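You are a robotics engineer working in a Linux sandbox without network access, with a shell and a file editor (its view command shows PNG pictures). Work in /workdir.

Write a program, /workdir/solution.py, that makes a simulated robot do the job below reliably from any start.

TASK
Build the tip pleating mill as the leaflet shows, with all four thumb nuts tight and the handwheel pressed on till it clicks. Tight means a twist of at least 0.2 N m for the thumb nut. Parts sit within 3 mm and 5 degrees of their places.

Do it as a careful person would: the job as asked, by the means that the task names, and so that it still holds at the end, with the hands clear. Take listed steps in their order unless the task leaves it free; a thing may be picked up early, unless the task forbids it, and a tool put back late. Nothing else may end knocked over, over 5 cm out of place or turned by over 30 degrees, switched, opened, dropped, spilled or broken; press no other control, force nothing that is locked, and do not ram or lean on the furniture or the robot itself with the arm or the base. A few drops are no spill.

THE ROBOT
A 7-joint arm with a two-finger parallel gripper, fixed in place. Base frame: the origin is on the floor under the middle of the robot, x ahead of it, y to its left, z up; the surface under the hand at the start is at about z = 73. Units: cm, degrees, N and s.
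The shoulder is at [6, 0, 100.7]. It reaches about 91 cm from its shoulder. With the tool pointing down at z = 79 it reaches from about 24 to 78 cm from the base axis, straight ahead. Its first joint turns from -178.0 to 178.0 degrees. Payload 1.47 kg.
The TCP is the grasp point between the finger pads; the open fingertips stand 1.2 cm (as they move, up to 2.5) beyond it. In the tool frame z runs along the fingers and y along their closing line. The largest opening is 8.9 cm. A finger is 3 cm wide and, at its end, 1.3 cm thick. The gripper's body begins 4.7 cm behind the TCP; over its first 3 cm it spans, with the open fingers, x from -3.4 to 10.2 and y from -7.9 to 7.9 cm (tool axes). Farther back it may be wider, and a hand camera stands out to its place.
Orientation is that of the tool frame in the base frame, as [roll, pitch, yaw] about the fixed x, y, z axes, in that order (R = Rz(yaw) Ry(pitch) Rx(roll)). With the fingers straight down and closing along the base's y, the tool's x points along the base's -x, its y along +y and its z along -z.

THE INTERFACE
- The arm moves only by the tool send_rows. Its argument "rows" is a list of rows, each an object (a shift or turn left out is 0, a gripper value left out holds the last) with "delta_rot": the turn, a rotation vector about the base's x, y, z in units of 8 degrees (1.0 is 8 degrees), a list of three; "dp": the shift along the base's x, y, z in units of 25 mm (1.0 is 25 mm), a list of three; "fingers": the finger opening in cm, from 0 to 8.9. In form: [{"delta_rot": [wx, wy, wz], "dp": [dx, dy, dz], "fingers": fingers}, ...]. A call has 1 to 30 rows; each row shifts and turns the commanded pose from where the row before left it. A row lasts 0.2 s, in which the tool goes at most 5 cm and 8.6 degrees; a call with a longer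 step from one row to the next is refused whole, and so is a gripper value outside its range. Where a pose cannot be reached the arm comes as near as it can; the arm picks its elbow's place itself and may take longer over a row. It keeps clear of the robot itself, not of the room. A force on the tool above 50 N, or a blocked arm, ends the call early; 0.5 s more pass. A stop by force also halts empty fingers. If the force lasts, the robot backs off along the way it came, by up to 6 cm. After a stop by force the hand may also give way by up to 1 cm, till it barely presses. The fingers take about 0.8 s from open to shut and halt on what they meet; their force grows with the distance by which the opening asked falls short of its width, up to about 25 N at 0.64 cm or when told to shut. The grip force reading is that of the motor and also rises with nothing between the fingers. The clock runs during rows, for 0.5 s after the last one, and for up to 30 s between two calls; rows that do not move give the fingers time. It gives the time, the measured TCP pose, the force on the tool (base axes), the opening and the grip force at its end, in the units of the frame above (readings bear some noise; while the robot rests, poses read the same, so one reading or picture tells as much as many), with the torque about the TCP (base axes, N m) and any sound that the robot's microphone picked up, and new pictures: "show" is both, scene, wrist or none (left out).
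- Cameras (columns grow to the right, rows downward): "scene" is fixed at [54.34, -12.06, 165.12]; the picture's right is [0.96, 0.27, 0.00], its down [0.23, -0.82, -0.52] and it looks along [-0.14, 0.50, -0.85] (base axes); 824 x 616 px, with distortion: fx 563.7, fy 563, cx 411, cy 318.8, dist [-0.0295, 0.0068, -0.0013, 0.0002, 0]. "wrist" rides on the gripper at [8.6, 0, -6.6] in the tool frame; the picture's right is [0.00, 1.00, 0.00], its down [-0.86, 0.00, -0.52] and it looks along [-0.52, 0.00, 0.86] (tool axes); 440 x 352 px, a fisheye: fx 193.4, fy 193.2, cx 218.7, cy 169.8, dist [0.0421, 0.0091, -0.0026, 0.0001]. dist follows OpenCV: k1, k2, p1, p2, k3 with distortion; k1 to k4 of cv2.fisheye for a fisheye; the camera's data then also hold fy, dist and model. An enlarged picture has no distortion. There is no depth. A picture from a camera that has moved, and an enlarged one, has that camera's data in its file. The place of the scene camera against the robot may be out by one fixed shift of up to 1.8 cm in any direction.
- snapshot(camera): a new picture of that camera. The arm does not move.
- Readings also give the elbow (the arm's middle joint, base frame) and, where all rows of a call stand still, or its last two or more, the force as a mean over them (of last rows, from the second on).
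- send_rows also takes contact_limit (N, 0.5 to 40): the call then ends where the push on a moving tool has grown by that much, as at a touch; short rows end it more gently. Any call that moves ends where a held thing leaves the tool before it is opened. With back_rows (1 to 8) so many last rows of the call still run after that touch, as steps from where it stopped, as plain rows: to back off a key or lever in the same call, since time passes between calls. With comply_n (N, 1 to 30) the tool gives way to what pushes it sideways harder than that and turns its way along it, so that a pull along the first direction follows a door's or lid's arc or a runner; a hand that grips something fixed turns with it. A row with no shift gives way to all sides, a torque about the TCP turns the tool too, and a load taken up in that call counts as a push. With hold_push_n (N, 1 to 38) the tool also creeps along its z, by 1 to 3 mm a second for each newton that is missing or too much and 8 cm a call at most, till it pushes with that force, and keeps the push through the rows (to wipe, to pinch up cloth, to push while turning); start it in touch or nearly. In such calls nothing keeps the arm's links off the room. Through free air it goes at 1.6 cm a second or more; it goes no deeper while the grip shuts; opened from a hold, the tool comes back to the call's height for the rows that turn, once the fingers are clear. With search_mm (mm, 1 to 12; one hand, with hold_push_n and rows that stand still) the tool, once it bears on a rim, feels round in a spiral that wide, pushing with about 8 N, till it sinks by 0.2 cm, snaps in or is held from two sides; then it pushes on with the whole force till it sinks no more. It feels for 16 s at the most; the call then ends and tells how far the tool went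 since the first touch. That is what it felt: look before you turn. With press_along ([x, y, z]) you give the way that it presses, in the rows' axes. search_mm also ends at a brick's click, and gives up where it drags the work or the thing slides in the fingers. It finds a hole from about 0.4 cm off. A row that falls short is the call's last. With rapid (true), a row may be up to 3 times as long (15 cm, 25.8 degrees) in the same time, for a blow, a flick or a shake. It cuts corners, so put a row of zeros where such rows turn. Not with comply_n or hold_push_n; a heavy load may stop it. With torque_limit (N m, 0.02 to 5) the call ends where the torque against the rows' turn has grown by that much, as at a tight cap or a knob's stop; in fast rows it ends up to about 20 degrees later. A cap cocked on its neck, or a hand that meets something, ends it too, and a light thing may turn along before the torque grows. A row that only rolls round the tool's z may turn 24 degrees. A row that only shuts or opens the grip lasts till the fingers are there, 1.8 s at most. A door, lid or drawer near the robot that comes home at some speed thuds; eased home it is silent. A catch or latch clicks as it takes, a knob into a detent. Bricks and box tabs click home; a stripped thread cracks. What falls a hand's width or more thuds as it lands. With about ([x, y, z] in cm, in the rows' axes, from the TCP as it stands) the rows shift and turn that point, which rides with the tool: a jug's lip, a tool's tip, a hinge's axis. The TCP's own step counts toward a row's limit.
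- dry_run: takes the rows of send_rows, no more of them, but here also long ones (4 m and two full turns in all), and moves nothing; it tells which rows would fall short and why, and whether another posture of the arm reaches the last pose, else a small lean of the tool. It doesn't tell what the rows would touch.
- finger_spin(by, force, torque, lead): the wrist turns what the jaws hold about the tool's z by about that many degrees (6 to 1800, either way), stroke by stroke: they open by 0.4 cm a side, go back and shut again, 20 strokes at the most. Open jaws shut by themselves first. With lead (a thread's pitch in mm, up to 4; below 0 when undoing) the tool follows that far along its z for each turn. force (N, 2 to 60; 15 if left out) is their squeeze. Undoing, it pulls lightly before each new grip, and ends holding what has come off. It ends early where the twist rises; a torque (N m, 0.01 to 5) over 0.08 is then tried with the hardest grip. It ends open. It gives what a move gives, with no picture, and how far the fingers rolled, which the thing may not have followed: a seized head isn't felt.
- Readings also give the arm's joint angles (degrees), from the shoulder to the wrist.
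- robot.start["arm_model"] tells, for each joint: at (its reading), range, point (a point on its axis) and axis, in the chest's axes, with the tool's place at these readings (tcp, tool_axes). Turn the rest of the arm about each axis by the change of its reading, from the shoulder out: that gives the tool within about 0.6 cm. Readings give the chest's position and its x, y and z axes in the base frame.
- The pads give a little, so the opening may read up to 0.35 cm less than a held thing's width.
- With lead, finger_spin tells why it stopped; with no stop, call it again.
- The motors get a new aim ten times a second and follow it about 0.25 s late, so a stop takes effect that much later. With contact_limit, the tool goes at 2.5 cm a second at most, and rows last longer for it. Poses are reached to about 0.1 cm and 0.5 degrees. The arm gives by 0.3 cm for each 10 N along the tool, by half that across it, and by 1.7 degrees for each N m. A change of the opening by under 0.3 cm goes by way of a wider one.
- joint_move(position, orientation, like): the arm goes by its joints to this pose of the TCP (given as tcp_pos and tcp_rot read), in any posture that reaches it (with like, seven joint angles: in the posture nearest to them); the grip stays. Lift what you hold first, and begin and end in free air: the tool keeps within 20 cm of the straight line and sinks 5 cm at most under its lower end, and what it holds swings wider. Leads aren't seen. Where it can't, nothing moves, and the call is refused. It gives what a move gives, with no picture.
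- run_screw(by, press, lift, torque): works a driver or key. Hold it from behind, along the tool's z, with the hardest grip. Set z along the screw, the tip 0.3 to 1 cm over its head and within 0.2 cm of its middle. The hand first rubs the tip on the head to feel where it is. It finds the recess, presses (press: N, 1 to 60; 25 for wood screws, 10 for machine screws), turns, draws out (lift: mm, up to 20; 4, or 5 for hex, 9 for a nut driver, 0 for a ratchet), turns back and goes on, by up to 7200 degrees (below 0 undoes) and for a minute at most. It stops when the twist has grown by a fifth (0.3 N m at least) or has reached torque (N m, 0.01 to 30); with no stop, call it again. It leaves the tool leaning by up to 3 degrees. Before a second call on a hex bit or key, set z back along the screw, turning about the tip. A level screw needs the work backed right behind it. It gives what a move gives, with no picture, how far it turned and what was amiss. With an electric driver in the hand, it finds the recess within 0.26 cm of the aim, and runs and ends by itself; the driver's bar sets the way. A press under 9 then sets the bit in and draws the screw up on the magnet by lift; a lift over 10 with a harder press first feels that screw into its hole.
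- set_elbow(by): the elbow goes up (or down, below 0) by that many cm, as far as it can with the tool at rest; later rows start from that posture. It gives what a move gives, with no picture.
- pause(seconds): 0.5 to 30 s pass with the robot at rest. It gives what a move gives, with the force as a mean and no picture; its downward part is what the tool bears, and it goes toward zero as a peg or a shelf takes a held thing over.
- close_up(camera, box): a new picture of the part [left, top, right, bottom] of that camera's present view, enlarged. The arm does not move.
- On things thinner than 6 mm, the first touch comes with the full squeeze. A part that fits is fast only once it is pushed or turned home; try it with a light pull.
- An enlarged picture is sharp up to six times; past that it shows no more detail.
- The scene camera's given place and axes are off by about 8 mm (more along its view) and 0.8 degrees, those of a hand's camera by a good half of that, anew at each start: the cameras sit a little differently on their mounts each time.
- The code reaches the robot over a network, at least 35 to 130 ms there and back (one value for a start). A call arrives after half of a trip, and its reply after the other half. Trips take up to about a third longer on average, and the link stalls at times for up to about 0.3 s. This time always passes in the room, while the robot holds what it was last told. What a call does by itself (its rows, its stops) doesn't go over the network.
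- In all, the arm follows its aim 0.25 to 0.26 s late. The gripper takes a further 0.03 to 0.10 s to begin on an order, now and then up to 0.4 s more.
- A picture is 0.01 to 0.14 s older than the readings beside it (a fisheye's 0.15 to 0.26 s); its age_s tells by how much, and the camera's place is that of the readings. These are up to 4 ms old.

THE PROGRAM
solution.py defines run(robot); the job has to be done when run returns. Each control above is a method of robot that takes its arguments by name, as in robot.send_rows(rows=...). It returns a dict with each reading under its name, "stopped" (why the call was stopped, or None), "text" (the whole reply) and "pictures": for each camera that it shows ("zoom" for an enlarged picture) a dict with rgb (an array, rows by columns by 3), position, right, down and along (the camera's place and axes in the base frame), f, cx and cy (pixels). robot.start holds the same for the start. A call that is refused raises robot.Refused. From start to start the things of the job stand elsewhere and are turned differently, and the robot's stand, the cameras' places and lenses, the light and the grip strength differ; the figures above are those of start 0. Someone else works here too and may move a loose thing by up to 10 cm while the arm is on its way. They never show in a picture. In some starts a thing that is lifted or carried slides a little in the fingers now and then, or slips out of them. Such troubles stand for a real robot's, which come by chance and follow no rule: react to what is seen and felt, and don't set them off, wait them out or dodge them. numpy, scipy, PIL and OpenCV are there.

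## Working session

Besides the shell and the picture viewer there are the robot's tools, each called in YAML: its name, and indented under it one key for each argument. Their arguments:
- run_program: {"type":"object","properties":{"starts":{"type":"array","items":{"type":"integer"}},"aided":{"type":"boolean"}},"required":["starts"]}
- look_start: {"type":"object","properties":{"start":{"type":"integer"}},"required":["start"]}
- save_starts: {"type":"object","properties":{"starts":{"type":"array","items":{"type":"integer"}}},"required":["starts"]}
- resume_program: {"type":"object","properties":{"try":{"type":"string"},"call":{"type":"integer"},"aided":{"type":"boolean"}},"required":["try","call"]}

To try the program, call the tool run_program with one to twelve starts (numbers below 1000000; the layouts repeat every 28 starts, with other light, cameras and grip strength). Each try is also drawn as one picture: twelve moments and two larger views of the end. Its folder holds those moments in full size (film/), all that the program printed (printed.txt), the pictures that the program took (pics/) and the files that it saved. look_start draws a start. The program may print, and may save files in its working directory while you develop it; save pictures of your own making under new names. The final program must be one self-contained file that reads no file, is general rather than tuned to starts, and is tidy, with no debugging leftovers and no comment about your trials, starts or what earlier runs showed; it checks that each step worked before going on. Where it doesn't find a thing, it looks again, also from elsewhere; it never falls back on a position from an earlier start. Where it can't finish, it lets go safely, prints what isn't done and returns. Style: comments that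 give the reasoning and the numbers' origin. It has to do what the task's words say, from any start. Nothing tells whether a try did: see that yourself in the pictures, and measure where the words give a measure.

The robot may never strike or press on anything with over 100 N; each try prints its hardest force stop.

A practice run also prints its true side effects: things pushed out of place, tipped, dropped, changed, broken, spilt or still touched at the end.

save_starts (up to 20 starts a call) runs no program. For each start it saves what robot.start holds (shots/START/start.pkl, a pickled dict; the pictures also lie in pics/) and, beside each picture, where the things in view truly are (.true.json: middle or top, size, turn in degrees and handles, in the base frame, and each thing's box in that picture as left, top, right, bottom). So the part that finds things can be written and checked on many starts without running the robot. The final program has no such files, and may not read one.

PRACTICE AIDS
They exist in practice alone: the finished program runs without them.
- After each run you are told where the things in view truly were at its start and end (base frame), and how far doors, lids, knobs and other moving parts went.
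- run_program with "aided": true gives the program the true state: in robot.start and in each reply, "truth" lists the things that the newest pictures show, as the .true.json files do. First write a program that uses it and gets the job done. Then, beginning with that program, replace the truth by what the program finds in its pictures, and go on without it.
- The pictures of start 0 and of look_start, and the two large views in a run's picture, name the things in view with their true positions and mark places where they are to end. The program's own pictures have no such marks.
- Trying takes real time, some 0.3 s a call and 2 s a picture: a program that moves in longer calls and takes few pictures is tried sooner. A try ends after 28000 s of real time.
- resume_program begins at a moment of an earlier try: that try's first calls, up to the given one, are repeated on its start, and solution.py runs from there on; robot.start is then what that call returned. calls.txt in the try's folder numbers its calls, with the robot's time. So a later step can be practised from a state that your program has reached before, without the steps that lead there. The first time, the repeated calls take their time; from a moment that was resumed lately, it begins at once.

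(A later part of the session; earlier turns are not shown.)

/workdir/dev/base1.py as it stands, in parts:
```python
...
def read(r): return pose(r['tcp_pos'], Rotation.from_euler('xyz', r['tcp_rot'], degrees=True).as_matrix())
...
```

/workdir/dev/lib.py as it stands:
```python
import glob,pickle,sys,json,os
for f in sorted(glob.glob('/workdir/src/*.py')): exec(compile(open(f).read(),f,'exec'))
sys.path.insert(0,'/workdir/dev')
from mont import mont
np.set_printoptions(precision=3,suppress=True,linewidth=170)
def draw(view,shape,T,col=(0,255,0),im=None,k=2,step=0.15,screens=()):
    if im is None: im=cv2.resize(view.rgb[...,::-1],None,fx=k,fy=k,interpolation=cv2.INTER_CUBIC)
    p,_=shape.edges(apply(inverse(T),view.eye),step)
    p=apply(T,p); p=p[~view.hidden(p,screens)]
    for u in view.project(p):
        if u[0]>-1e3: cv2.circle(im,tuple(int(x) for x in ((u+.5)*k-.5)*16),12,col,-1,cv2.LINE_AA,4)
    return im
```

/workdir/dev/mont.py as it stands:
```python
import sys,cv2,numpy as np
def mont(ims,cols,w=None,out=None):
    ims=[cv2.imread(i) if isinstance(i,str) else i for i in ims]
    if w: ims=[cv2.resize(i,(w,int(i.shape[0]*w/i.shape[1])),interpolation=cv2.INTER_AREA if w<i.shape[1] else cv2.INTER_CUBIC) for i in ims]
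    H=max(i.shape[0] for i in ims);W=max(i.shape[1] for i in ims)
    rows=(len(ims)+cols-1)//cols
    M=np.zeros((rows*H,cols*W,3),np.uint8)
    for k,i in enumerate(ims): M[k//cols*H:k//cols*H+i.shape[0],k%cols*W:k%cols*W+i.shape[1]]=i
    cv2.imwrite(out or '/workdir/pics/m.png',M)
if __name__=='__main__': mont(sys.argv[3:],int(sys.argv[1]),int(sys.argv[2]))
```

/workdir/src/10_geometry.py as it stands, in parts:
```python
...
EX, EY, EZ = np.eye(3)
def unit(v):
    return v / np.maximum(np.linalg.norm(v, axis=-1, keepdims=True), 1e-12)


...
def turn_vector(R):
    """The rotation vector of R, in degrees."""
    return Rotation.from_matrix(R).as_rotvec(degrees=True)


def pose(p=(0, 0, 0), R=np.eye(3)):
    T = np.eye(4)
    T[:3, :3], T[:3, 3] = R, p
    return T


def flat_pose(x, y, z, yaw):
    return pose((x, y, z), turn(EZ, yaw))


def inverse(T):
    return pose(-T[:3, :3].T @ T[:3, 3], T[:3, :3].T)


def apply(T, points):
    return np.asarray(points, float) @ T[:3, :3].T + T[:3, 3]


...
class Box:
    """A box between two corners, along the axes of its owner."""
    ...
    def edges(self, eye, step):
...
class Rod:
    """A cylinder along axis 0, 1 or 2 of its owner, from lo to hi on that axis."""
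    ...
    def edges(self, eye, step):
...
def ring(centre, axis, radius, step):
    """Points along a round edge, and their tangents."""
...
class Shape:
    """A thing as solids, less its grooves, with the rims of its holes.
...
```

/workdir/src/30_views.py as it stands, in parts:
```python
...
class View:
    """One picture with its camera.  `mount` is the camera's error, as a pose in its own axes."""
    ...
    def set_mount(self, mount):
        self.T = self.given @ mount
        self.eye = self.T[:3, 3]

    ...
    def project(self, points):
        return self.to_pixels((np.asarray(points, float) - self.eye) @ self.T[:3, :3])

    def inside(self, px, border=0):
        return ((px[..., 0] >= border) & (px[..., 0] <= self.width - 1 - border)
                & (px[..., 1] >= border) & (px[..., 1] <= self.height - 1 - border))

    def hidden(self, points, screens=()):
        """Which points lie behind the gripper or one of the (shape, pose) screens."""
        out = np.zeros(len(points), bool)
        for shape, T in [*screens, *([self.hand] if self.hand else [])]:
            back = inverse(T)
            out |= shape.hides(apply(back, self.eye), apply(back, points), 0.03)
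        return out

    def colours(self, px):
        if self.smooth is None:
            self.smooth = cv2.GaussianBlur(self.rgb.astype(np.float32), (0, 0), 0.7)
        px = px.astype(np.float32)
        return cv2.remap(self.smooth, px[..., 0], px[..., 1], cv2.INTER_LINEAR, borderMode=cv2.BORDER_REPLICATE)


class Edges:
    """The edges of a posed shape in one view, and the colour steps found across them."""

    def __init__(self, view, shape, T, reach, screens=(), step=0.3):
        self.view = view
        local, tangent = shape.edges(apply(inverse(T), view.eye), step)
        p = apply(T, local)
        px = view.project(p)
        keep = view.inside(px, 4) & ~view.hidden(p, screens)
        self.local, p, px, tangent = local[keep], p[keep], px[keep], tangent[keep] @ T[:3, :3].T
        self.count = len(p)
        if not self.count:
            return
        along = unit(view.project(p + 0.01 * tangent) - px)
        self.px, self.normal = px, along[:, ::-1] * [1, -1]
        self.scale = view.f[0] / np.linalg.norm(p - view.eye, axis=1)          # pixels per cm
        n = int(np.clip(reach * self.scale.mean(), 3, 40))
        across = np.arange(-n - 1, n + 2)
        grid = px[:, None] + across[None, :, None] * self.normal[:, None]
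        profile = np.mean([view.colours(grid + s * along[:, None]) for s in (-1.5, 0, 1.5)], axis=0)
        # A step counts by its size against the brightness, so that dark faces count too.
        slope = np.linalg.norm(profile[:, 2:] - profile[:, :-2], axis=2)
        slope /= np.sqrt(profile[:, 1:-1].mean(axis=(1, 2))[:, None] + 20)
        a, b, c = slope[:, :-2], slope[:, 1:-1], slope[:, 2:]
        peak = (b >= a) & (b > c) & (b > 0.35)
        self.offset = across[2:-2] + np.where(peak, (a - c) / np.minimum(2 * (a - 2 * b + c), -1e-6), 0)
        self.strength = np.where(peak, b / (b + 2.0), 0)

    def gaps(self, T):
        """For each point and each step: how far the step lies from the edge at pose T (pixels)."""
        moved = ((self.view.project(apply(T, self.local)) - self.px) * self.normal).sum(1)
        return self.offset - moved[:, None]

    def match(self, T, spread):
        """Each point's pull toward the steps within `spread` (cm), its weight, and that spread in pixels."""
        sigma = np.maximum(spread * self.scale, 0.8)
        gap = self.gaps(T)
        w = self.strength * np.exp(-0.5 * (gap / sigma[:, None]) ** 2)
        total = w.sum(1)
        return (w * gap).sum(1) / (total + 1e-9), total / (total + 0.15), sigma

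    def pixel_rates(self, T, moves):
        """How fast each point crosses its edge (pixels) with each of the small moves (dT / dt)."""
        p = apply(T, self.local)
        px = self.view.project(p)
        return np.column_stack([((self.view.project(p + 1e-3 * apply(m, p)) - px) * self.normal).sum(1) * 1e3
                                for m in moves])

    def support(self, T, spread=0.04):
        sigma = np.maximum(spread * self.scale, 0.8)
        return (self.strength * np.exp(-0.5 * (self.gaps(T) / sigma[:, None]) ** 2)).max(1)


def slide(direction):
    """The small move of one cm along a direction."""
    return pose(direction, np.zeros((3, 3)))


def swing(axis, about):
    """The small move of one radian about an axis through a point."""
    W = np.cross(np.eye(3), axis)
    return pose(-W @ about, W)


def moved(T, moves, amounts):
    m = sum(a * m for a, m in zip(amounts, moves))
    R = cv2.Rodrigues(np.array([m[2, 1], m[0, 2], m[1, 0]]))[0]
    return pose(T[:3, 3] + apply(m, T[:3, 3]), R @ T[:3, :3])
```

run_program:
  starts: [0]
  aided: true

```text
start 0: the program ran to its end; ended at 80 s after 106 calls; force stops 0; side effects: none; picture: runs/007_start0/film.png
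truly, at the start (base frame, cm): brown bearing block middle [49.5, 57.5, 73.7], turned 106.0 degrees; brown bearing block middle [56.1, 51.3, 73.7], turned -105.0 degrees; white bearing block middle [25.1, 51.5, 74.5], turned 160.0 degrees; white bearing block middle [27.3, 72.7, 74.5], turned 93.0 degrees; blue bearing block middle [36.6, 72.5, 74.0], turned 137.0 degrees; blue bearing block middle [34.2, 47.0, 74.0], turned 177.0 degrees; steel roller middle [63.2, 33.9, 75.3], turned 42.0 degrees; brass roller middle [66.6, 39.1, 75.3], turned 42.0 degrees; feed guide middle [62.6, 16.7, 74.0], turned 91.0 degrees; catch tray middle [40.2, 61.5, 74.5], turned -168.0 degrees; handwheel middle [74.3, 29.4, 76.3], turned -138.0 degrees; thumb nut middle [63.2, 5.7, 73.7], turned -123.0 degrees; thumb nut middle [46.6, 19.7, 73.7], turned 138.0 degrees; thumb nut middle [33.2, 30.6, 73.7], turned -10.0 degrees; thumb nut middle [49.7, 28.1, 73.7], turned 35.0 degrees
truly, at the end (base frame, cm): brown bearing block middle [49.5, 57.5, 73.7], turned 106.0 degrees; brown bearing block middle [56.1, 51.3, 73.7], turned -105.0 degrees; white bearing block middle [25.1, 51.5, 74.5], turned 160.0 degrees; white bearing block middle [27.3, 72.7, 74.5], turned 93.0 degrees; blue bearing block middle [36.6, 72.5, 74.0], turned 137.0 degrees; blue bearing block middle [34.2, 47.0, 74.0], turned 177.0 degrees; steel roller middle [63.2, 33.9, 75.3], turned 42.0 degrees; brass roller middle [66.6, 39.1, 75.3], turned 42.0 degrees; feed guide middle [62.6, 16.7, 74.0], turned 91.0 degrees; catch tray middle [40.2, 61.5, 74.5], turned -168.0 degrees; handwheel middle [74.3, 29.4, 76.3], turned -138.0 degrees; thumb nut middle [63.2, 5.7, 73.7], turned -123.0 degrees; thumb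 nut middle [46.6, 19.7, 73.7], turned 138.0 degrees; thumb nut middle [33.2, 30.6, 73.7], turned -10.0 degrees; thumb nut middle [49.7, 28.1, 73.7], turned 35.0 degrees; roller board middle [66.8, 34.6, 73.6], turned -48.0 degrees
 18.5, -48.3, 107.0, 15.8, 61.5, -12.7] None 8.88 [-0.9, 0.6, -0.4] 50.1
go [38.67 38.66 97.3 ] err [ 0.07 -0.02 -0.01] [ 0.11 -0.16 -0.17] [98.1, 10.5, -51.7, 107.8, 8.9, 65.8, 8.8] None 8.88 [-0.9, 0.0, 0.0] 51.1
go [45.01 32.47 93.69] err [ 0.01 -0.01 -0.05] [-0.14  0.03  0.19] [90.6, 14.7, -55.0, 111.0, 13.7, 61.2, -1.3] None 8.88 [1.1, -0.2, -0.3] 52.3
go [41.6  38.37 92.85] err [ 0.15 -0.    0.03] [-0.05  0.09 -0.08] [94.3, 19.3, -52.7, 107.5, 17.3, 61.8, 7.8] None 8.88 [0.1, 0.0, -0.3] 54.1
go [41.24 33.59 91.73] err [ 0.08  0.06 -0.08] [ 0.    0.   -0.11] [93.2, 10.3, -51.8, 117.6, 9.7, 56.3, -11.6] None 8.88 [0.5, 0.5, -1.1] 56.0
go [40.39 37.38 92.6 ] err [ 0.14  0.05 -0.06] [-0.05 -0.09 -0.18] [91.2, 13.9, -47.1, 111.9, 11.7, 59.1, -23.7] None 8.88 [0.5, -0.6, 0.0] 57.0
go [40.92 32.84 96.03] err [0.06 0.08 0.05] [ 0.09 -0.05 -0.19] [91.7, 3.6, -49.5, 115.3, 3.1, 62.3, -21.0] None 8.88 [-0.9, 0.3, -0.1] 58.0
go [41.52 39.64 95.  ] err [ 0.12 -0.02 -0.01] [-0.07 -0.07  0.09] [92.5, 18.9, -50.3, 103.5, 15.8, 65.1, -5.1] None 8.88 [-0.8, -0.1, 1.0] 59.4
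go [42.96 39.96 98.59] err [ 0.06 -0.07 -0.09] [-0.14  0.   -0.3 ] [89.6, 19.7, -49.7, 96.4, 15.7, 71.3, -6.7] None 8.88 [-0.4, -0.4, 0.1] 60.9
go [44.06 35.98 95.23] err [ 0.12 -0.01 -0.  ] [-0.08  0.06  0.17] [86.9, 16.1, -48.3, 105.2, 13.2, 64.6, -22.6] None 8.88 [-0.2, 0.3, 0.2] 62.1
go [41.32 37.88 96.69] err [0.15 0.   0.02] [-0.13  0.18 -0.28] [91.5, 13.9, -49.0, 105.0, 11.4, 66.3, -23.4] None 8.88 [0.1, 0.3, 0.2] 63.6
go [38.92 37.83 98.42] err [ 0.21 -0.02 -0.04] [ 0.    0.   -0.32] [94.7, 8.4, -48.7, 107.3, 6.9, 67.3, -19.8] None 8.88 [-0.2, -0.2, 0.1] 64.4
go [38.12 38.91 98.85] err [ 0.15  0.01 -0.01] [-0.09  0.04  0.21] [95.2, 8.9, -47.8, 106.0, 7.1, 68.3, -18.4] None 8.88 [0.0, -0.2, 0.7] 65.4
go [39.19 39.78 98.12] err [0.12 0.05 0.07] [0.05 0.08 0.11] [93.6, 12.7, -47.7, 103.5, 10.2, 68.2, -15.3] None 8.88 [-0.6, -0.4, -0.3] 66.9
go [ 50  10 105] err [ 0.06 -0.04 -0.14] [ 0.05 -0.18  0.04] [48.8, 19.6, -70.3, 103.6, 59.1, 109.7, -42.2] None 8.88 [-0.4, 0.2, -0.4] 70.3
go [ 50  10 105] err [ 0.05 -0.03 -0.14] [ 0.05 -0.18  0.04] [48.8, 19.6, -70.3, 103.6, 59.1, 109.7, -42.2] None 1.81 [1.0, 0.3, 0.8] 72.8
go [ 50  10 105] err [ 0.08 -0.01  0.01] [ 0.08  0.14 -0.11] [41.9, 15.1, -60.5, 103.8, 55.9, 106.0, -129.6] None 8.86 [-0.9, 0.9, -0.2] 76.9
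go [ 50  10 105] err [ 0.08 -0.01  0.01] [ 0.08  0.14 -0.11] [41.9, 15.1, -60.5, 103.8, 55.9, 106.0, -129.6] None 1.82 [0.4, -0.4, -0.1] 79.4
```

```bash
cd /workdir; d=$(ls -d runs/* | tail -1); head -14 $d/printed.txt | cut -c1-130;  python3 dev/mont.py 2 800 $(ls $d/pics/*zoom.png | tail -4)
```

```text
go [ 30  38 100] err [-0.02 -0.03 -0.04] [-0.14  0.14 -0.  ] [70.5, -5.0, -12.3, 116.9, -1.1, 68.2, -76.4] None 8.88 [0.6, 0.3, 0.
go [42.88 43.12 91.  ] err [ 0.01 -0.11  0.05] [ 0.14 -0.   -0.  ] [65.6, 22.2, -18.9, 98.7, 8.2, 60.4, -91.1] None 8.88 [0.2, 0.8
go [47.12 38.88 94.  ] err [ 0.02 -0.06  0.03] [-0.06  0.06 -0.06] [46.6, 23.6, -15.4, 92.7, 31.9, 73.3, -114.6] None 8.88 [-0.5, 
go [ 45.  46. 100.] err [-0.01 -0.04  0.02] [ 0.2 -0.1  0.1] [67.3, 27.6, -24.2, 77.0, 11.2, 77.6, -46.9] None 8.88 [0.3, -0.7, -0
go [45. 41. 91.] err [ 0.08 -0.03 -0.02] [ 0.07 -0.21  0.2 ] [72.2, 23.8, -30.2, 98.8, 13.3, 60.8, -7.6] None 8.88 [0.0, 0.0, -0.2
go [39.34 35.34 94.  ] err [0.04 0.05 0.06] [ 0.09 -0.33  0.1 ] [74.7, -11.4, -29.9, 145.5, -21.5, 14.0, 18.1] None 8.88 [0.3, 0.3
go [51. 41. 98.] err [ 0.08 -0.01 -0.02] [-0.  -0.3 -0.1] [67.1, 31.4, -34.8, 77.5, 17.7, 76.3, 32.2] None 8.88 [0.0, 0.5, 0.0] 17
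go [47.12 38.88 91.  ] err [0.07 0.01 0.  ] [-0.07  0.07 -0.  ] [79.7, 27.7, -43.6, 98.0, 21.0, 63.0, 74.7] None 8.88 [-0.6, -1.2,
go [51.36 34.64 94.  ] err [ 0.02  0.11 -0.04] [ 0.14 -0.14  0.15] [63.0, 28.5, -39.7, 90.0, 33.2, 75.3, 60.1] None 8.88 [0.8, -0.
go [45. 33. 96.] err [0.1  0.07 0.01] [0.1 0.1 0. ] [90.9, 14.1, -55.3, 107.6, 12.9, 64.9, 120.9] None 8.88 [0.0, 0.3, 0.6] 24.9
go [45. 45. 94.] err [ 0.13  0.03 -0.03] [ 0.  -0.   0.1] [73.1, 55.6, -43.2, 47.2, 15.9, 103.5, 131.2] None 8.88 [0.6, -0.5, -0.5
go [41.06 41.69 94.  ] err [0.17 0.07 0.  ] [-0.18  0.03 -0.18] [100.2, 13.6, -45.7, 114.5, -18.1, 47.1, 77.7] None 8.88 [0.9, 0.1
go [45. 37. 94.] err [ 0.11  0.04 -0.02] [ 0.3 -0.  -0.1] [79.9, 7.6, -43.7, 120.3, 37.3, 44.4, -77.6] None 8.88 [-0.1, -0.3, -0.3
go [43.1  34.16 91.33] err [ 0.07  0.11 -0.05] [-0.09 -0.04 -0.06] [90.6, 15.4, -51.5, 113.7, 14.2, 57.5, 6.8] None 8.88 [0.0, 0.3
```

View /workdir/pics/m.png

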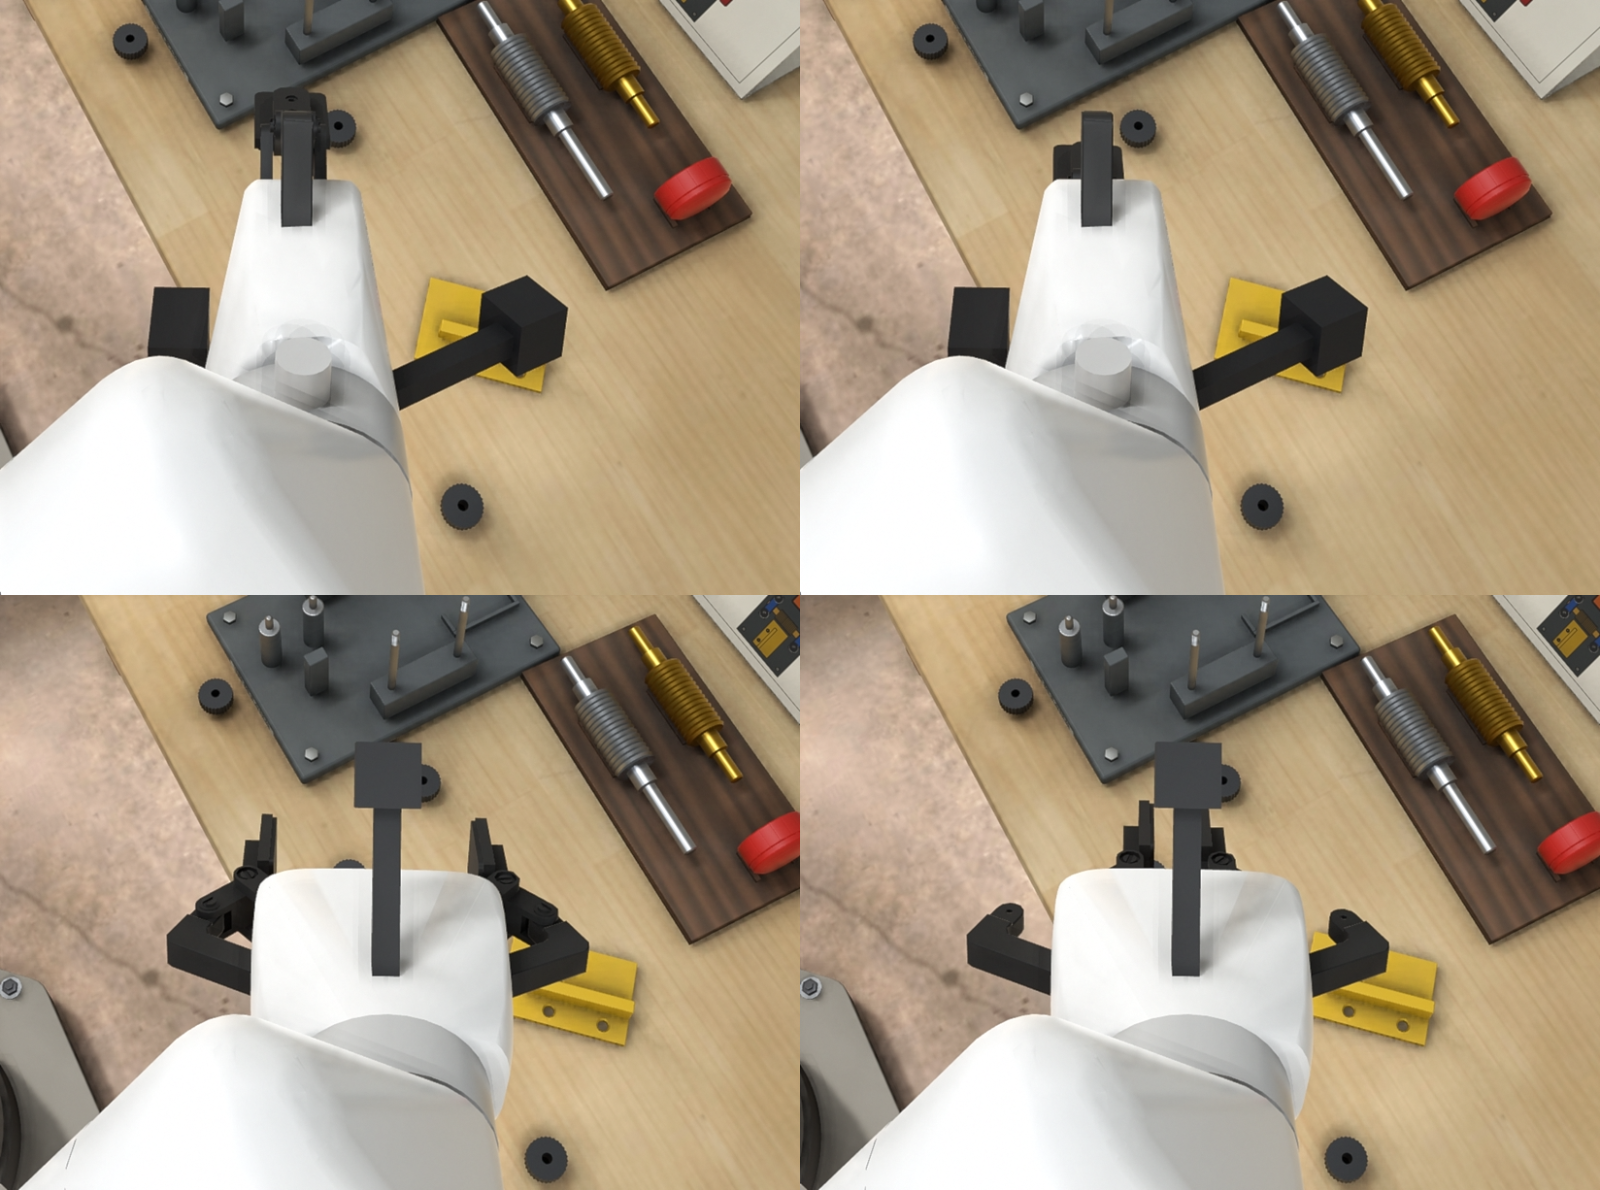

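```bash
cd /workdir; cat > dev/bundle.py <<'E'
exec(open('/workdir/dev/lib.py').read())
NOM=pose([8.63,0,-6.62],np.column_stack([EY,unit(np.array([-0.8562,0,-0.5167])),unit(np.array([-0.5167,0,0.8562]))]))
def load(run,use='dead',cam='wrist',zoom=True):
    L=pickle.load(open(glob.glob(f'/workdir/runs/{run}_*/log.pkl')[0],'rb')); V=[]; keys={}
    for p,r,b,c,T in L:
        if c==cam and (b is not None)==zoom:
            v=View(p); v.tool=T; v.r=r
            if cam=='wrist':
                if use=='dead': v.given=T@NOM
                if use=='mix': v.given=pose(v.given[:3,3],(T@NOM)[:3,:3])
            v.set_mount(np.eye(4)); v.key=keys.setdefault(T.tobytes(),len(keys)); V.append(v)
    return V
def six(T): return [slide(T[:3,i]) for i in range(3)]+[swing(T[:3,i],T[:3,3]) for i in range(3)]
def bundle(V,make,par,free,T,dofs,mount,spreads,fit_mount=True,perview=False,step=0.25):
    nk=max(v.key for v in V)+1; PV=np.zeros((nk,6)); dc=np.zeros(2)
    for sp in spreads:
        rows=[];rhs=[];W=[]
        sh=make(par); shp=[make({**par,k:par[k]+1e-4}) for k in free]
        moves=[six(T)[i] for i in dofs]
        for v in V:
            v.set_mount(mount@moved(np.eye(4),six(np.eye(4)),PV[v.key]))
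            e=Edges(v,sh,T,3*sp,step=step)
            if e.count<5: continue
            g,w,sig=e.match(T,sp)
            J=[e.pixel_rates(T,moves)]; C=-e.pixel_rates(T,six(v.T))
            J.append(C*fit_mount)
            eye=apply(inverse(T),v.eye); p0=sh.edges(eye,step)[0]
            from scipy.spatial import cKDTree
            Js=np.zeros((e.count,len(free)))
            for i,s in enumerate(shp):
                p1=s.edges(eye,step)[0]; d,ix=cKDTree(p1).query(e.local); ok=d<1e-3
                Js[:,i]=ok*((v.project(apply(T,p1[ix]))-e.px)*e.normal).sum(1)*1e4
            J.append(Js)
            Jp=np.zeros((e.count,nk*6)); Jp[:,v.key*6:v.key*6+6]=C*perview; J.append(Jp)
            rows.append(np.hstack(J));rhs.append(g);W.append(w/sig**2)
        A=np.vstack(rows);b=np.concatenate(rhs);w=np.concatenate(W)
        pri=np.zeros(A.shape[1]); pri[-nk*6:]=np.tile([1/.05**2]*3+[1/.003**2]*3,nk)*10
        x0=np.zeros(A.shape[1]); x0[-nk*6:]=PV.ravel()
        x=np.linalg.solve(A.T@(A*w[:,None])+np.diag(pri+1e-1),A.T@(w*b)-pri*x0)*1.3
        n=len(dofs); T=moved(T,moves,x[:n]); mount=mount@moved(np.eye(4),six(np.eye(4)),x[n:n+6])
        par={**par,**{k:par[k]+x[n+6+i] for i,k in enumerate(free)}}; PV+=x[-nk*6:].reshape(nk,6)/1.3
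    print('rms',np.sqrt((w*b*b).sum()/w.sum()),'sup',np.mean(np.concatenate([Edges(v,sh,T,.2).support(T) for v in V if Edges(v,sh,T,.2).count])),'T',T[:3,3],turn_vector(T[:3,:3]),'mount',mount[:3,3],turn_vector(mount[:3,:3]))
    print({k:round(float(par[k]),3) for k in free})
    if perview: print(np.hstack([PV[:,:3],np.degrees(PV[:,3:])]))
    return par,T,mount
def make_base(p):
    S=[Box([-p['w'],p['y0'],0],[p['w'],p['y1'],p['t']])]
    for s in (-1,1):
        S.append(Box([s*p['px']-p['pw'],-p['pl'],p['t']],[s*p['px']+p['pw'],p['pl'],p['ph']]))
        for t in (-1,1): S.append(Rod(2,[s*p['sx'],t*p['sy']],p['sr'],p['ph'],p['sh']))
        S.append(Box([s*p['fx0'],p['fy0'],p['t']],[s*p['fx1'],p['fy1'],p['fh']]))
    for y in (p['g1'],p['g2']):
        S.append(Rod(2,[p['gx'],y],p['gr'],p['t'],p['gh'])); S.append(Rod(2,[p['gx'],y],p['pr'],p['gh'],p['pinh']))
    S.append(Box([p['rx0'],p['ry0'],p['t']],[p['rx1'],p['ry1'],p['rh']]))
    return Shape(S)
P0=dict(w=8,y0=-11.5,y1=11,t=1,px=5.6,pw=1.15,pl=4,ph=3.4,sx=5.6,sy=2.8,sr=.3,sh=10.8,fx0=3,fx1=3.3,fy0=4.2,fy1=10.2,fh=1.5,g1=-5.2,g2=-8.8,gx=-1.95,gr=.8,gh=6,pr=.28,pinh=7,rx0=1.2,rx1=2.2,ry0=-7.8,ry1=-6.2,rh=6)
E
python3 - <<'E'
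exec(open('/workdir/dev/bundle.py').read())
V=load('007')
T=flat_pose(44.5,39.7,73,-45)
mont([draw(v,make_base(P0),T) for v in (V[12],V[24],V[16],V[4])],2,700)
E
```

```text
(no output)
```

View /workdir/pics/m.png

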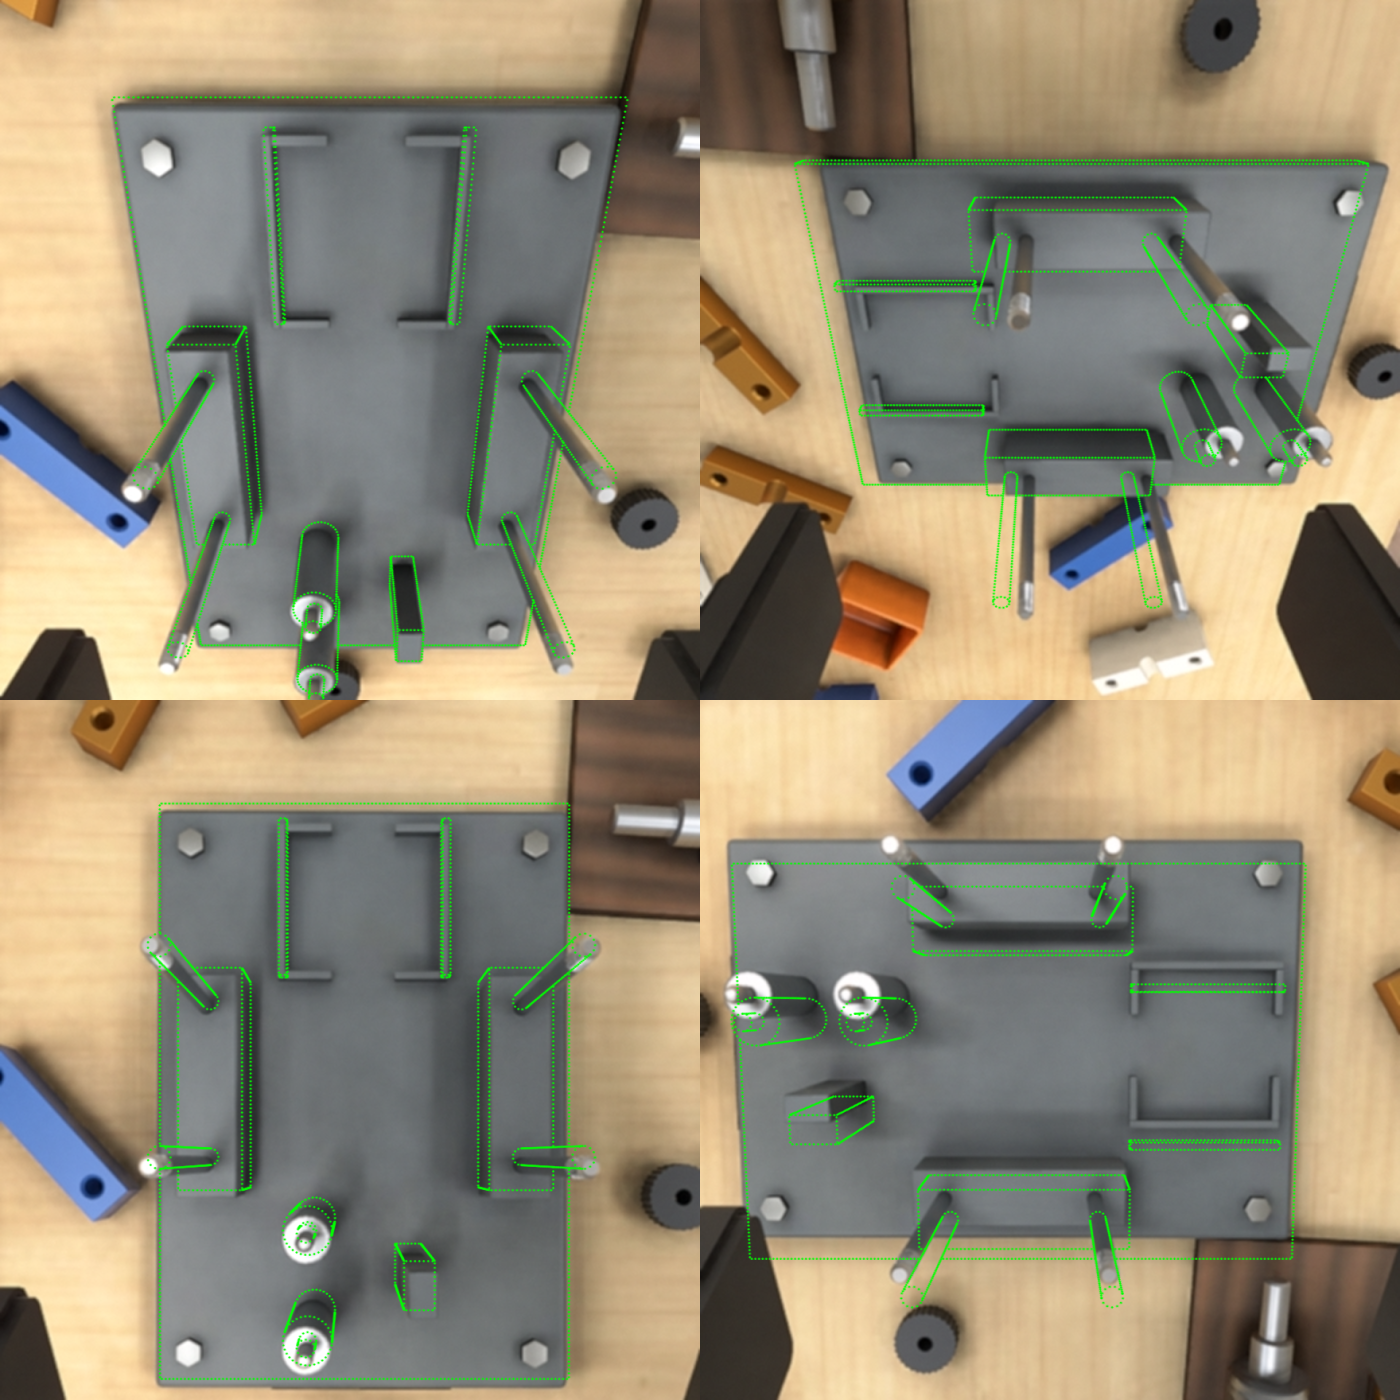

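```bash
cd /workdir; cat > dev/b1.py <<'E'
exec(open('/workdir/dev/bundle.py').read())
V=load('007')
T=flat_pose(44.2,40.0,73,-45); M=np.eye(4); p={**P0,'y1':10.8,'y0':-11.6,'sh':11.2}
p,T,M=bundle(V[::4],make_base,p,[],T,[0,1,5],M,[.6,.6,.5,.4,.3,.3,.2,.2,.15,.1,.1])
free=[k for k in p]
p,T,M=bundle(V,make_base,p,free,T,[0,1,5],M,[.15,.12,.1,.1,.07,.07,.05,.05,.04,.04])
pickle.dump((p,T,M),open('dev/b1.pkl','wb'))
mont([draw(v,make_base(p),T) for v in (V[13],V[26],V[19],V[7])],2,700)
for use in ['dead','mix','read']:
    print(use)
    V=load('007',use)
    bundle(V,make_base,p,[],T,[0,1,2,5],M,[.1,.07,.05,.05,.04,.04,.04])
    bundle(V,make_base,p,[],T,[0,1,2,5],M,[.1,.07,.05,.05,.04,.04,.04],perview=True)
E
time python3 dev/b1.py
```

```text
rms 0.9753744464755154 sup 0.32098480565866355 T [43.774 39.607 73.   ] [  0.      0.    -45.206] mount [-0.367  0.359  0.228] [-0.016 -0.042  0.184]
{}
rms 0.831589847976301 sup 0.36021570710788176 T [43.731 39.58  73.   ] [  0.      0.    -44.998] mount [-0.474  0.515 -0.585] [ 0.166  0.179 -0.1  ]
{'w': 8.213, 'y0': -11.912, 'y1': 11.241, 't': 0.879, 'px': 5.796, 'pw': 1.097, 'pl': 4.102, 'ph': 3.408, 'sx': 5.755, 'sy': 2.9, 'sr': 0.283, 'sh': 11.508, 'fx0': 3.085, 'fx1': 3.356, 'fy0': 4.419, 'fy1': 10.48, 'fh': 1.535, 'g1': -5.364, 'g2': -9.101, 'gx': -1.96, 'gr': 0.794, 'gh': 6.0, 'pr': 0.301, 'pinh': 7.096, 'rx0': 1.47, 'rx1': 2.407, 'ry0': -8.039, 'ry1': -6.424, 'rh': 5.987}
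dead
rms 0.8212477398609713 sup 0.36225376934958814 T [43.732 39.581 72.992] [  0.      0.    -44.929] mount [-0.5    0.522 -0.586] [ 0.183  0.228 -0.157]
{}
rms 0.6400754419425698 sup 0.47649805947025187 T [43.702 39.541 72.912] [  0.      0.    -44.897] mount [-0.45   0.469 -0.458] [ 0.144  0.158 -0.185]
{}
[[-0.06  -0.003  0.069  0.062 -0.137 -0.101]
 [ 0.007 -0.002 -0.025 -0.108 -0.291 -0.013]
 [-0.011 -0.032 -0.1   -0.117 -0.059 -0.037]
 [ 0.028  0.023  0.131  0.003  0.13  -0.038]
 [-0.03   0.054 -0.08  -0.067  0.056 -0.105]
 [ 0.014 -0.004 -0.127  0.197  0.052  0.048]
 [ 0.046  0.025  0.083  0.145  0.099  0.076]
 [-0.007 -0.014  0.049 -0.054 -0.03  -0.155]
 [-0.007 -0.003 -0.082  0.043  0.081  0.087]
 [-0.022  0.045  0.058 -0.063  0.04  -0.05 ]
 [-0.025 -0.055  0.026 -0.1    0.091  0.163]
 [ 0.068 -0.034 -0.002  0.061 -0.031  0.125]]
mix
rms 0.8189320978839972 sup 0.3785898508212271 T [43.765 39.598 73.141] [  0.      0.    -45.388] mount [-0.341  0.569 -0.623] [0.219 0.014 0.298]
{}
rms 0.6387411177674688 sup 0.4771831369461791 T [43.753 39.568 73.057] [  0.      0.    -44.948] mount [-0.392  0.513 -0.585] [ 0.153  0.146 -0.138]
{}
[[ 0.    -0.001  0.097  0.071 -0.099 -0.113]
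 [ 0.015 -0.01  -0.011 -0.103 -0.275 -0.005]
 [ 0.009 -0.024 -0.079 -0.056 -0.026 -0.049]
 [ 0.007  0.026  0.132 -0.003  0.112 -0.043]
 [-0.015  0.028 -0.018 -0.04   0.095 -0.095]
 [-0.037  0.002 -0.133  0.188 -0.014  0.04 ]
 [-0.005  0.017  0.057  0.143  0.07   0.076]
 [ 0.005  0.011  0.018 -0.124 -0.031 -0.148]
 [ 0.009 -0.032 -0.103  0.066  0.083  0.085]
 [-0.014  0.013  0.048 -0.02   0.054 -0.053]
 [ 0.012 -0.005  0.006 -0.167  0.138  0.167]
 [ 0.015 -0.024 -0.014  0.046 -0.109  0.137]]
read
rms 0.7687034902019498 sup 0.4123781479313212 T [43.79  39.634 73.069] [  0.      0.    -45.011] mount [-0.382  0.488 -0.566] [ 0.057  0.055 -0.125]
{}
rms 0.642149004374225 sup 0.47686346929893414 T [43.755 39.581 73.052] [  0.      0.    -45.023] mount [-0.386  0.511 -0.585] [ 0.085  0.077 -0.107]
{}
[[ 0.01  -0.001  0.096  0.064 -0.134 -0.144]
 [ 0.025 -0.018 -0.004 -0.02  -0.19  -0.015]
 [ 0.01  -0.015 -0.084 -0.149 -0.08  -0.055]
 [ 0.003  0.028  0.13  -0.129  0.001  0.057]
 [-0.03   0.032 -0.014 -0.224  0.039 -0.03 ]
 [-0.036  0.031 -0.17   0.03   0.084  0.027]
 [-0.011  0.007  0.069  0.212  0.055  0.059]
 [ 0.015  0.003  0.023  0.011  0.076  0.084]
 [ 0.011 -0.046 -0.087  0.251  0.036  0.062]
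 [-0.017  0.006  0.046  0.159  0.089  0.01 ]
 [ 0.003 -0.015  0.01  -0.084  0.115 -0.039]
 [ 0.017 -0.011 -0.014 -0.123 -0.093 -0.015]]
real	3m1.283s
user	3m5.472s
sys	0m2.731s
```

View /workdir/pics/m.png

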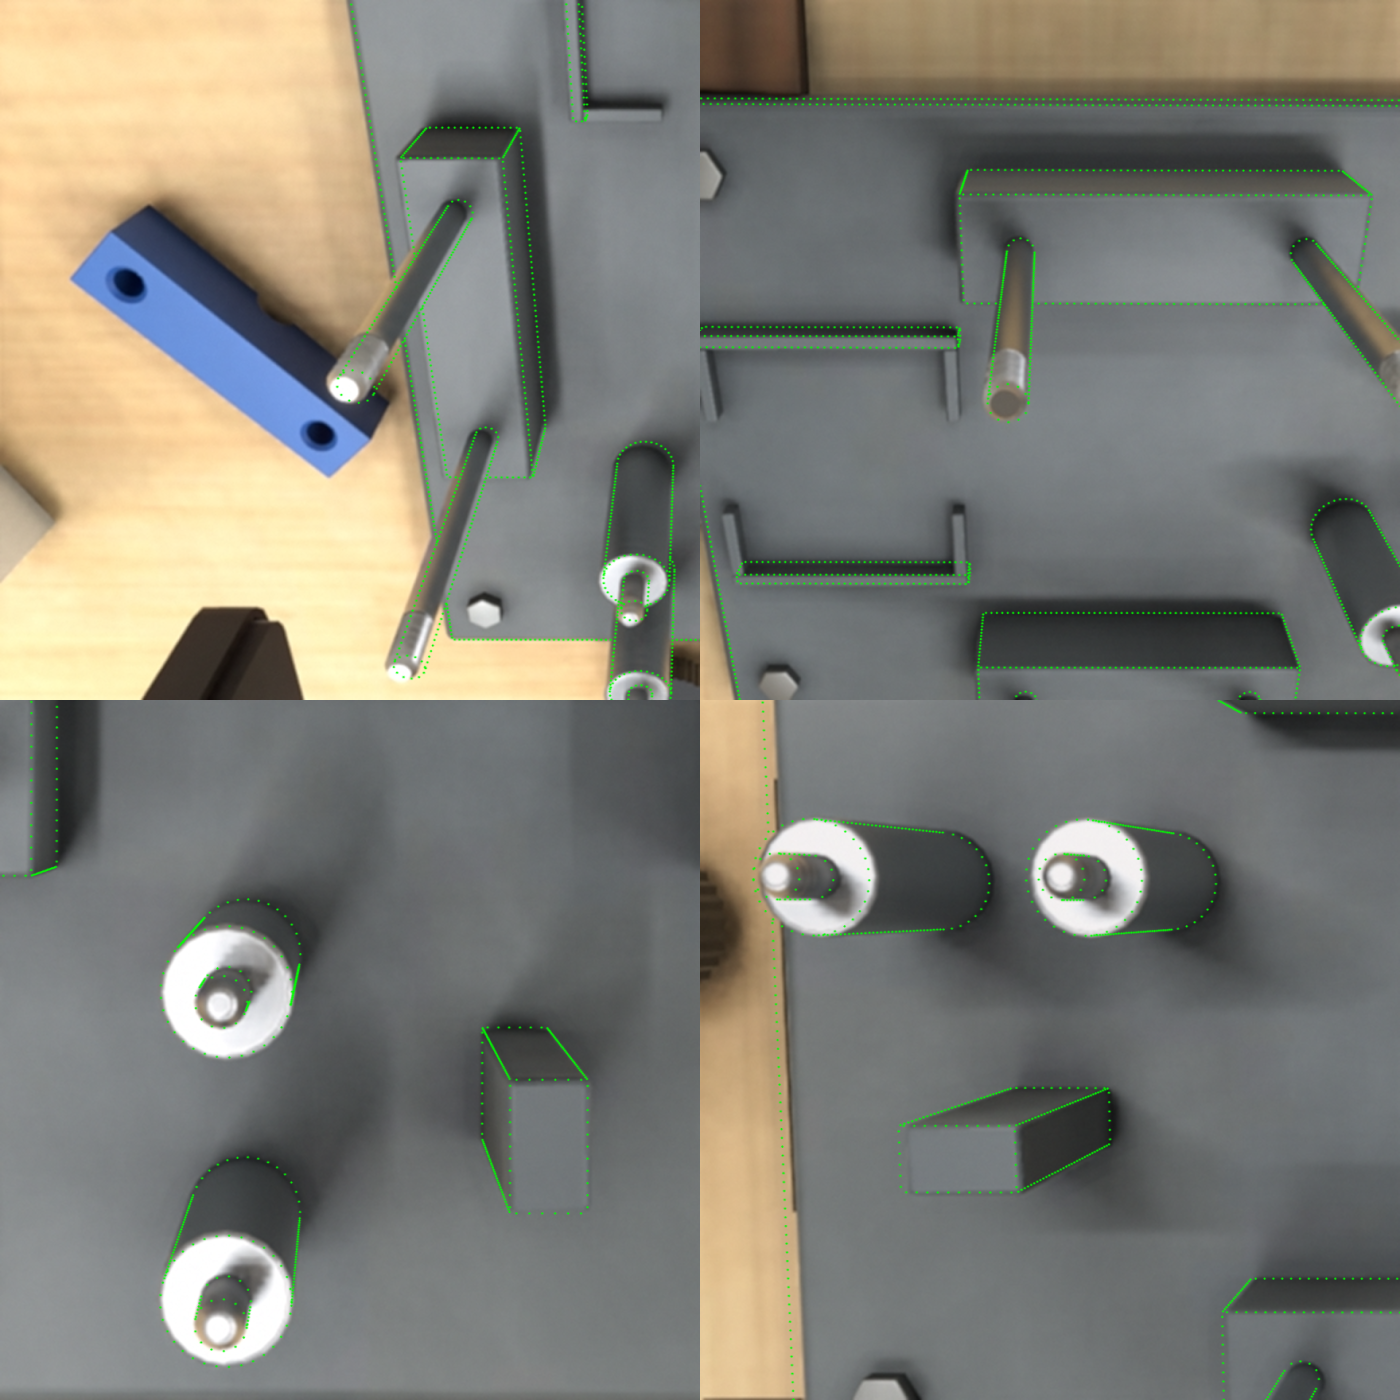

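```bash
cd /workdir; python3 - <<'E'
s=open('src/30_views.py').read()
a=s.index('class Edges:'); b=s.index('def slide(')
s=s[:a]+'''class Edges:
    """The edges of a posed shape in one view, and the colour steps found across them."""
    KEPT = 5        # steps kept for each point

    def __init__(self, view, shape, T, reach, screens=(), step=0.3):
        self.view = view
        local, tangent = shape.edges(apply(inverse(T), view.eye), step)
        p = apply(T, local)
        px = view.project(p)
        keep = view.inside(px, 4) & ~view.hidden(p, screens)
        self.p, self.px, tangent = p[keep], px[keep], tangent[keep] @ T[:3, :3].T
        self.count = len(self.p)
        if not self.count:
            return
        along = view.project(self.p + 0.01 * tangent) - self.px
        self.scale = view.f[0] / np.linalg.norm(self.p - view.eye, axis=1)          # pixels per cm
        # An edge that is seen end on crowds its points together; they count for less.
        self.share = np.minimum(np.linalg.norm(along, axis=1) / (0.01 * self.scale), 1)
        along = unit(along)
        self.normal = along[:, ::-1] * [1, -1]
        n = int(np.clip(reach * self.scale.mean(), 4, 50))
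        across = np.arange(-n - 1, n + 2)
        grid = self.px[:, None] + across[None, :, None] * self.normal[:, None]
        profile = np.mean([view.colours(grid + s * along[:, None]) for s in (-1.5, 0, 1.5)], axis=0)
        # A step counts by its size against the brightness, so that dark faces count too.
        slope = np.linalg.norm(profile[:, 2:] - profile[:, :-2], axis=2)
        slope /= np.sqrt(profile[:, 1:-1].mean(axis=(1, 2))[:, None] + 20)
        a, b, c = slope[:, :-2], slope[:, 1:-1], slope[:, 2:]
        peak = (b >= a) & (b > c) & (b > 0.3)
        offset = across[2:-2] + np.where(peak, (a - c) / np.minimum(2 * (a - 2 * b + c), -1e-6), 0)
        strength = np.where(peak, b / (b + 1.5), 0)
        best = np.argsort(-strength * np.exp(-(offset / n) ** 2), axis=1)[:, :self.KEPT]
        self.offset, self.strength = np.take_along_axis(offset, best, 1), np.take_along_axis(strength, best, 1)

    def rates(self, moves):
        """How fast each point crosses its edge (pixels) with each of the small moves."""
        return np.column_stack([((self.view.project(self.p + 1e-3 * apply(m, self.p)) - self.px)
                                 * self.normal).sum(1) * 1e3 for m in moves])

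    def support(self, spread=0.05):
        """0 to 1: how well the edges lie on steps of the picture."""
        sigma = np.maximum(spread * self.scale, 1.0)
        near = (self.strength * np.exp(-0.5 * (self.offset / sigma[:, None]) ** 2)).max(1)
        return float(np.average(near, weights=self.share))


def settle_edges(edges, rates, wide, narrow, stiffness, at=0.0):
    """The amounts of some small moves that bring edges onto their steps.

    Each point is drawn to the steps near it, and `near` shrinks from wide to
    narrow (cm).  stiffness holds each amount toward -at.
    """
    J = np.vstack(rates)
    offset, strength, scale, share = (np.concatenate([getattr(e, k) for e in edges])
                                      for k in ("offset", "strength", "scale", "share"))
    x = np.zeros(J.shape[1])
    for spread in np.geomspace(wide, narrow, 14):
        sigma = np.maximum(spread * scale, 0.9)
        gap = offset - (J @ x)[:, None]
        w = strength * np.exp(-0.5 * (gap / sigma[:, None]) ** 2)
        total = w.sum(1)
        pull, weight = (w * gap).sum(1) / (total + 1e-9), share * total / (total + 0.3) / sigma ** 2
        x += np.linalg.solve(J.T @ (J * weight[:, None]) + np.diag(stiffness), J.T @ (weight * pull) - stiffness * (x + at))
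    return x


'''+s[b:]
open('src/30_views.py','w').write(s)
s=open('dev/bundle.py').read()
a=s.index('def bundle'); b=s.index('def make_base')
s=s[:a]+'''from scipy.spatial import cKDTree
def bundle(V,make,par,free,T,dofs,mount,spreads,fit_mount=True,perview=False,step=0.3,PV=None,show=False):
    nk=max(v.key for v in V)+1; PV=np.zeros((nk,6)) if PV is None else PV
    for sp in spreads:
        rows=[];E=[]
        sh=make(par); shp=[make({**par,k:par[k]+1e-4}) for k in free]
        moves=[six(T)[i] for i in dofs]; cache={}
        for v in V:
            v.set_mount(mount@moved(np.eye(4),six(np.eye(4)),PV[v.key]))
            e=Edges(v,sh,T,3*sp,step=step)
            if e.count<5: continue
            C=-e.rates(six(v.T)); J=[e.rates(moves),C*fit_mount]
            eye=apply(inverse(T),v.eye); loc=apply(inverse(T),e.p)
            Js=np.zeros((e.count,len(free)))
            for i,s in enumerate(shp):
                ck=(i,v.given.tobytes())
                if ck not in cache:
                    p1=np.vstack([x[0] for so in s.solids for x in so.edges(eye,step)]+[ring(np.array(c,float),a,r,step/2)[0] for c,a,_,r in s.rims]); cache[ck]=(p1,cKDTree(p1))
                p1,tr=cache[ck]; d,ix=tr.query(loc); ok=d<1e-3
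                Js[:,i]=ok*((v.project(apply(T,p1[ix]))-e.px)*e.normal).sum(1)*1e4
            J.append(Js)
            Jp=np.zeros((e.count,nk*6)); Jp[:,v.key*6:v.key*6+6]=C*perview; J.append(Jp)
            rows.append(np.hstack(J));E.append(e)
        N=rows[0].shape[1]
        pri=np.zeros(N)+1; pri[-nk*6:]=np.tile([1/.04**2]*3+[1/.0025**2]*3,nk)*4
        x0=np.zeros(N); x0[-nk*6:]=PV.ravel()
        x=settle_edges(E,rows,sp,max(sp/2,.02),pri,x0)
        n=len(dofs); T=moved(T,moves,x[:n]); mount=mount@moved(np.eye(4),six(np.eye(4)),x[n:n+6])
        par={**par,**{k:par[k]+x[n+6+i] for i,k in enumerate(free)}}; PV+=x[-nk*6:].reshape(nk,6)
    for v in V: v.set_mount(mount@moved(np.eye(4),six(np.eye(4)),PV[v.key]))
    print('sup %.3f'%np.mean([e.support(.02) for e in E]),'T',T[:3,3],turn_vector(T[:3,:3]),'mount',mount[:3,3],turn_vector(mount[:3,:3]))
    if free: print({k:round(float(par[k]),2) for k in free})
    if perview:
        X=np.hstack([PV[:,:3],np.degrees(PV[:,3:])]); print('pv std',X.std(0))
        if show: print(X)
    return par,T,mount
'''+s[b:]
open('dev/bundle.py','w').write(s)
E
cat > dev/b1.py <<'E'
exec(open('/workdir/dev/bundle.py').read())
V=load('007','read')
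p,T,M=pickle.load(open('dev/b1.pkl','rb'))
free=[k for k in p]
p,T,M=bundle(V,make_base,p,free,T,[0,1,5],M,[.15,.1,.1,.07,.05,.04],perview=True,show=True)
pickle.dump((p,T,M),open('dev/b2.pkl','wb'))
mont([draw(v,make_base(p),T) for v in (V[13],V[26],V[19],V[7])],2,600)
for use in ['dead','mix','read']:
    print(use)
    V=load('007',use)
    bundle(V,make_base,p,[],T,[0,1,2,5],M,[.1,.07,.04],perview=True)
E
time python3 dev/b1.py
```

```text
sup 0.545 T [43.818 39.642 73.   ] [  0.      0.    -45.017] mount [-0.383  0.439  0.217] [ 0.023  0.093 -0.129]
{'w': 7.92, 'y0': -11.42, 'y1': 10.91, 't': 1.2, 'px': 5.59, 'pw': 1.06, 'pl': 3.95, 'ph': 3.64, 'sx': 5.6, 'sy': 2.8, 'sr': 0.29, 'sh': 11.34, 'fx0': 2.97, 'fx1': 3.24, 'fy0': 4.29, 'fy1': 10.11, 'fh': 1.86, 'g1': -5.2, 'g2': -8.8, 'gx': -1.89, 'gr': 0.78, 'gh': 6.05, 'pr': 0.29, 'pinh': 7.13, 'rx0': 1.43, 'rx1': 2.36, 'ry0': -7.77, 'ry1': -6.24, 'rh': 6.04}
pv std [0.015 0.02  0.028 0.049 0.039 0.025]
[[-0.001  0.04   0.    -0.015 -0.024 -0.03 ]
 [ 0.019 -0.01  -0.017 -0.027 -0.1    0.012]
 [-0.024 -0.004  0.021 -0.032  0.036 -0.017]
 [ 0.005 -0.018 -0.024 -0.082  0.02   0.066]
 [-0.021  0.021 -0.003  0.046  0.043 -0.004]
 [-0.016  0.026 -0.056  0.022  0.014 -0.018]
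 [-0.006 -0.017 -0.002  0.002 -0.013 -0.019]
 [ 0.023  0.015  0.053 -0.068  0.005 -0.02 ]
 [ 0.003 -0.017  0.013  0.043 -0.     0.022]
 [-0.003 -0.023  0.038  0.103 -0.003  0.014]
 [ 0.005 -0.014 -0.002  0.018  0.054 -0.012]
 [ 0.016  0.001 -0.021 -0.011 -0.032  0.006]]
dead
sup 0.543 T [43.76  39.608 72.818] [  0.      0.    -44.895] mount [-0.456  0.391  0.377] [ 0.099  0.189 -0.201]
pv std [0.04  0.027 0.04  0.135 0.085 0.108]
mix
sup 0.544 T [43.813 39.634 72.957] [  0.      0.    -44.944] mount [-0.395  0.428  0.255] [ 0.1    0.172 -0.158]
pv std [0.014 0.015 0.026 0.139 0.09  0.109]
read
sup 0.545 T [43.817 39.643 72.962] [  0.      0.    -45.017] mount [-0.385  0.427  0.25 ] [ 0.025  0.097 -0.127]
pv std [0.016 0.018 0.027 0.048 0.038 0.025]
real	1m2.401s
user	1m6.097s
sys	0m3.006s
```

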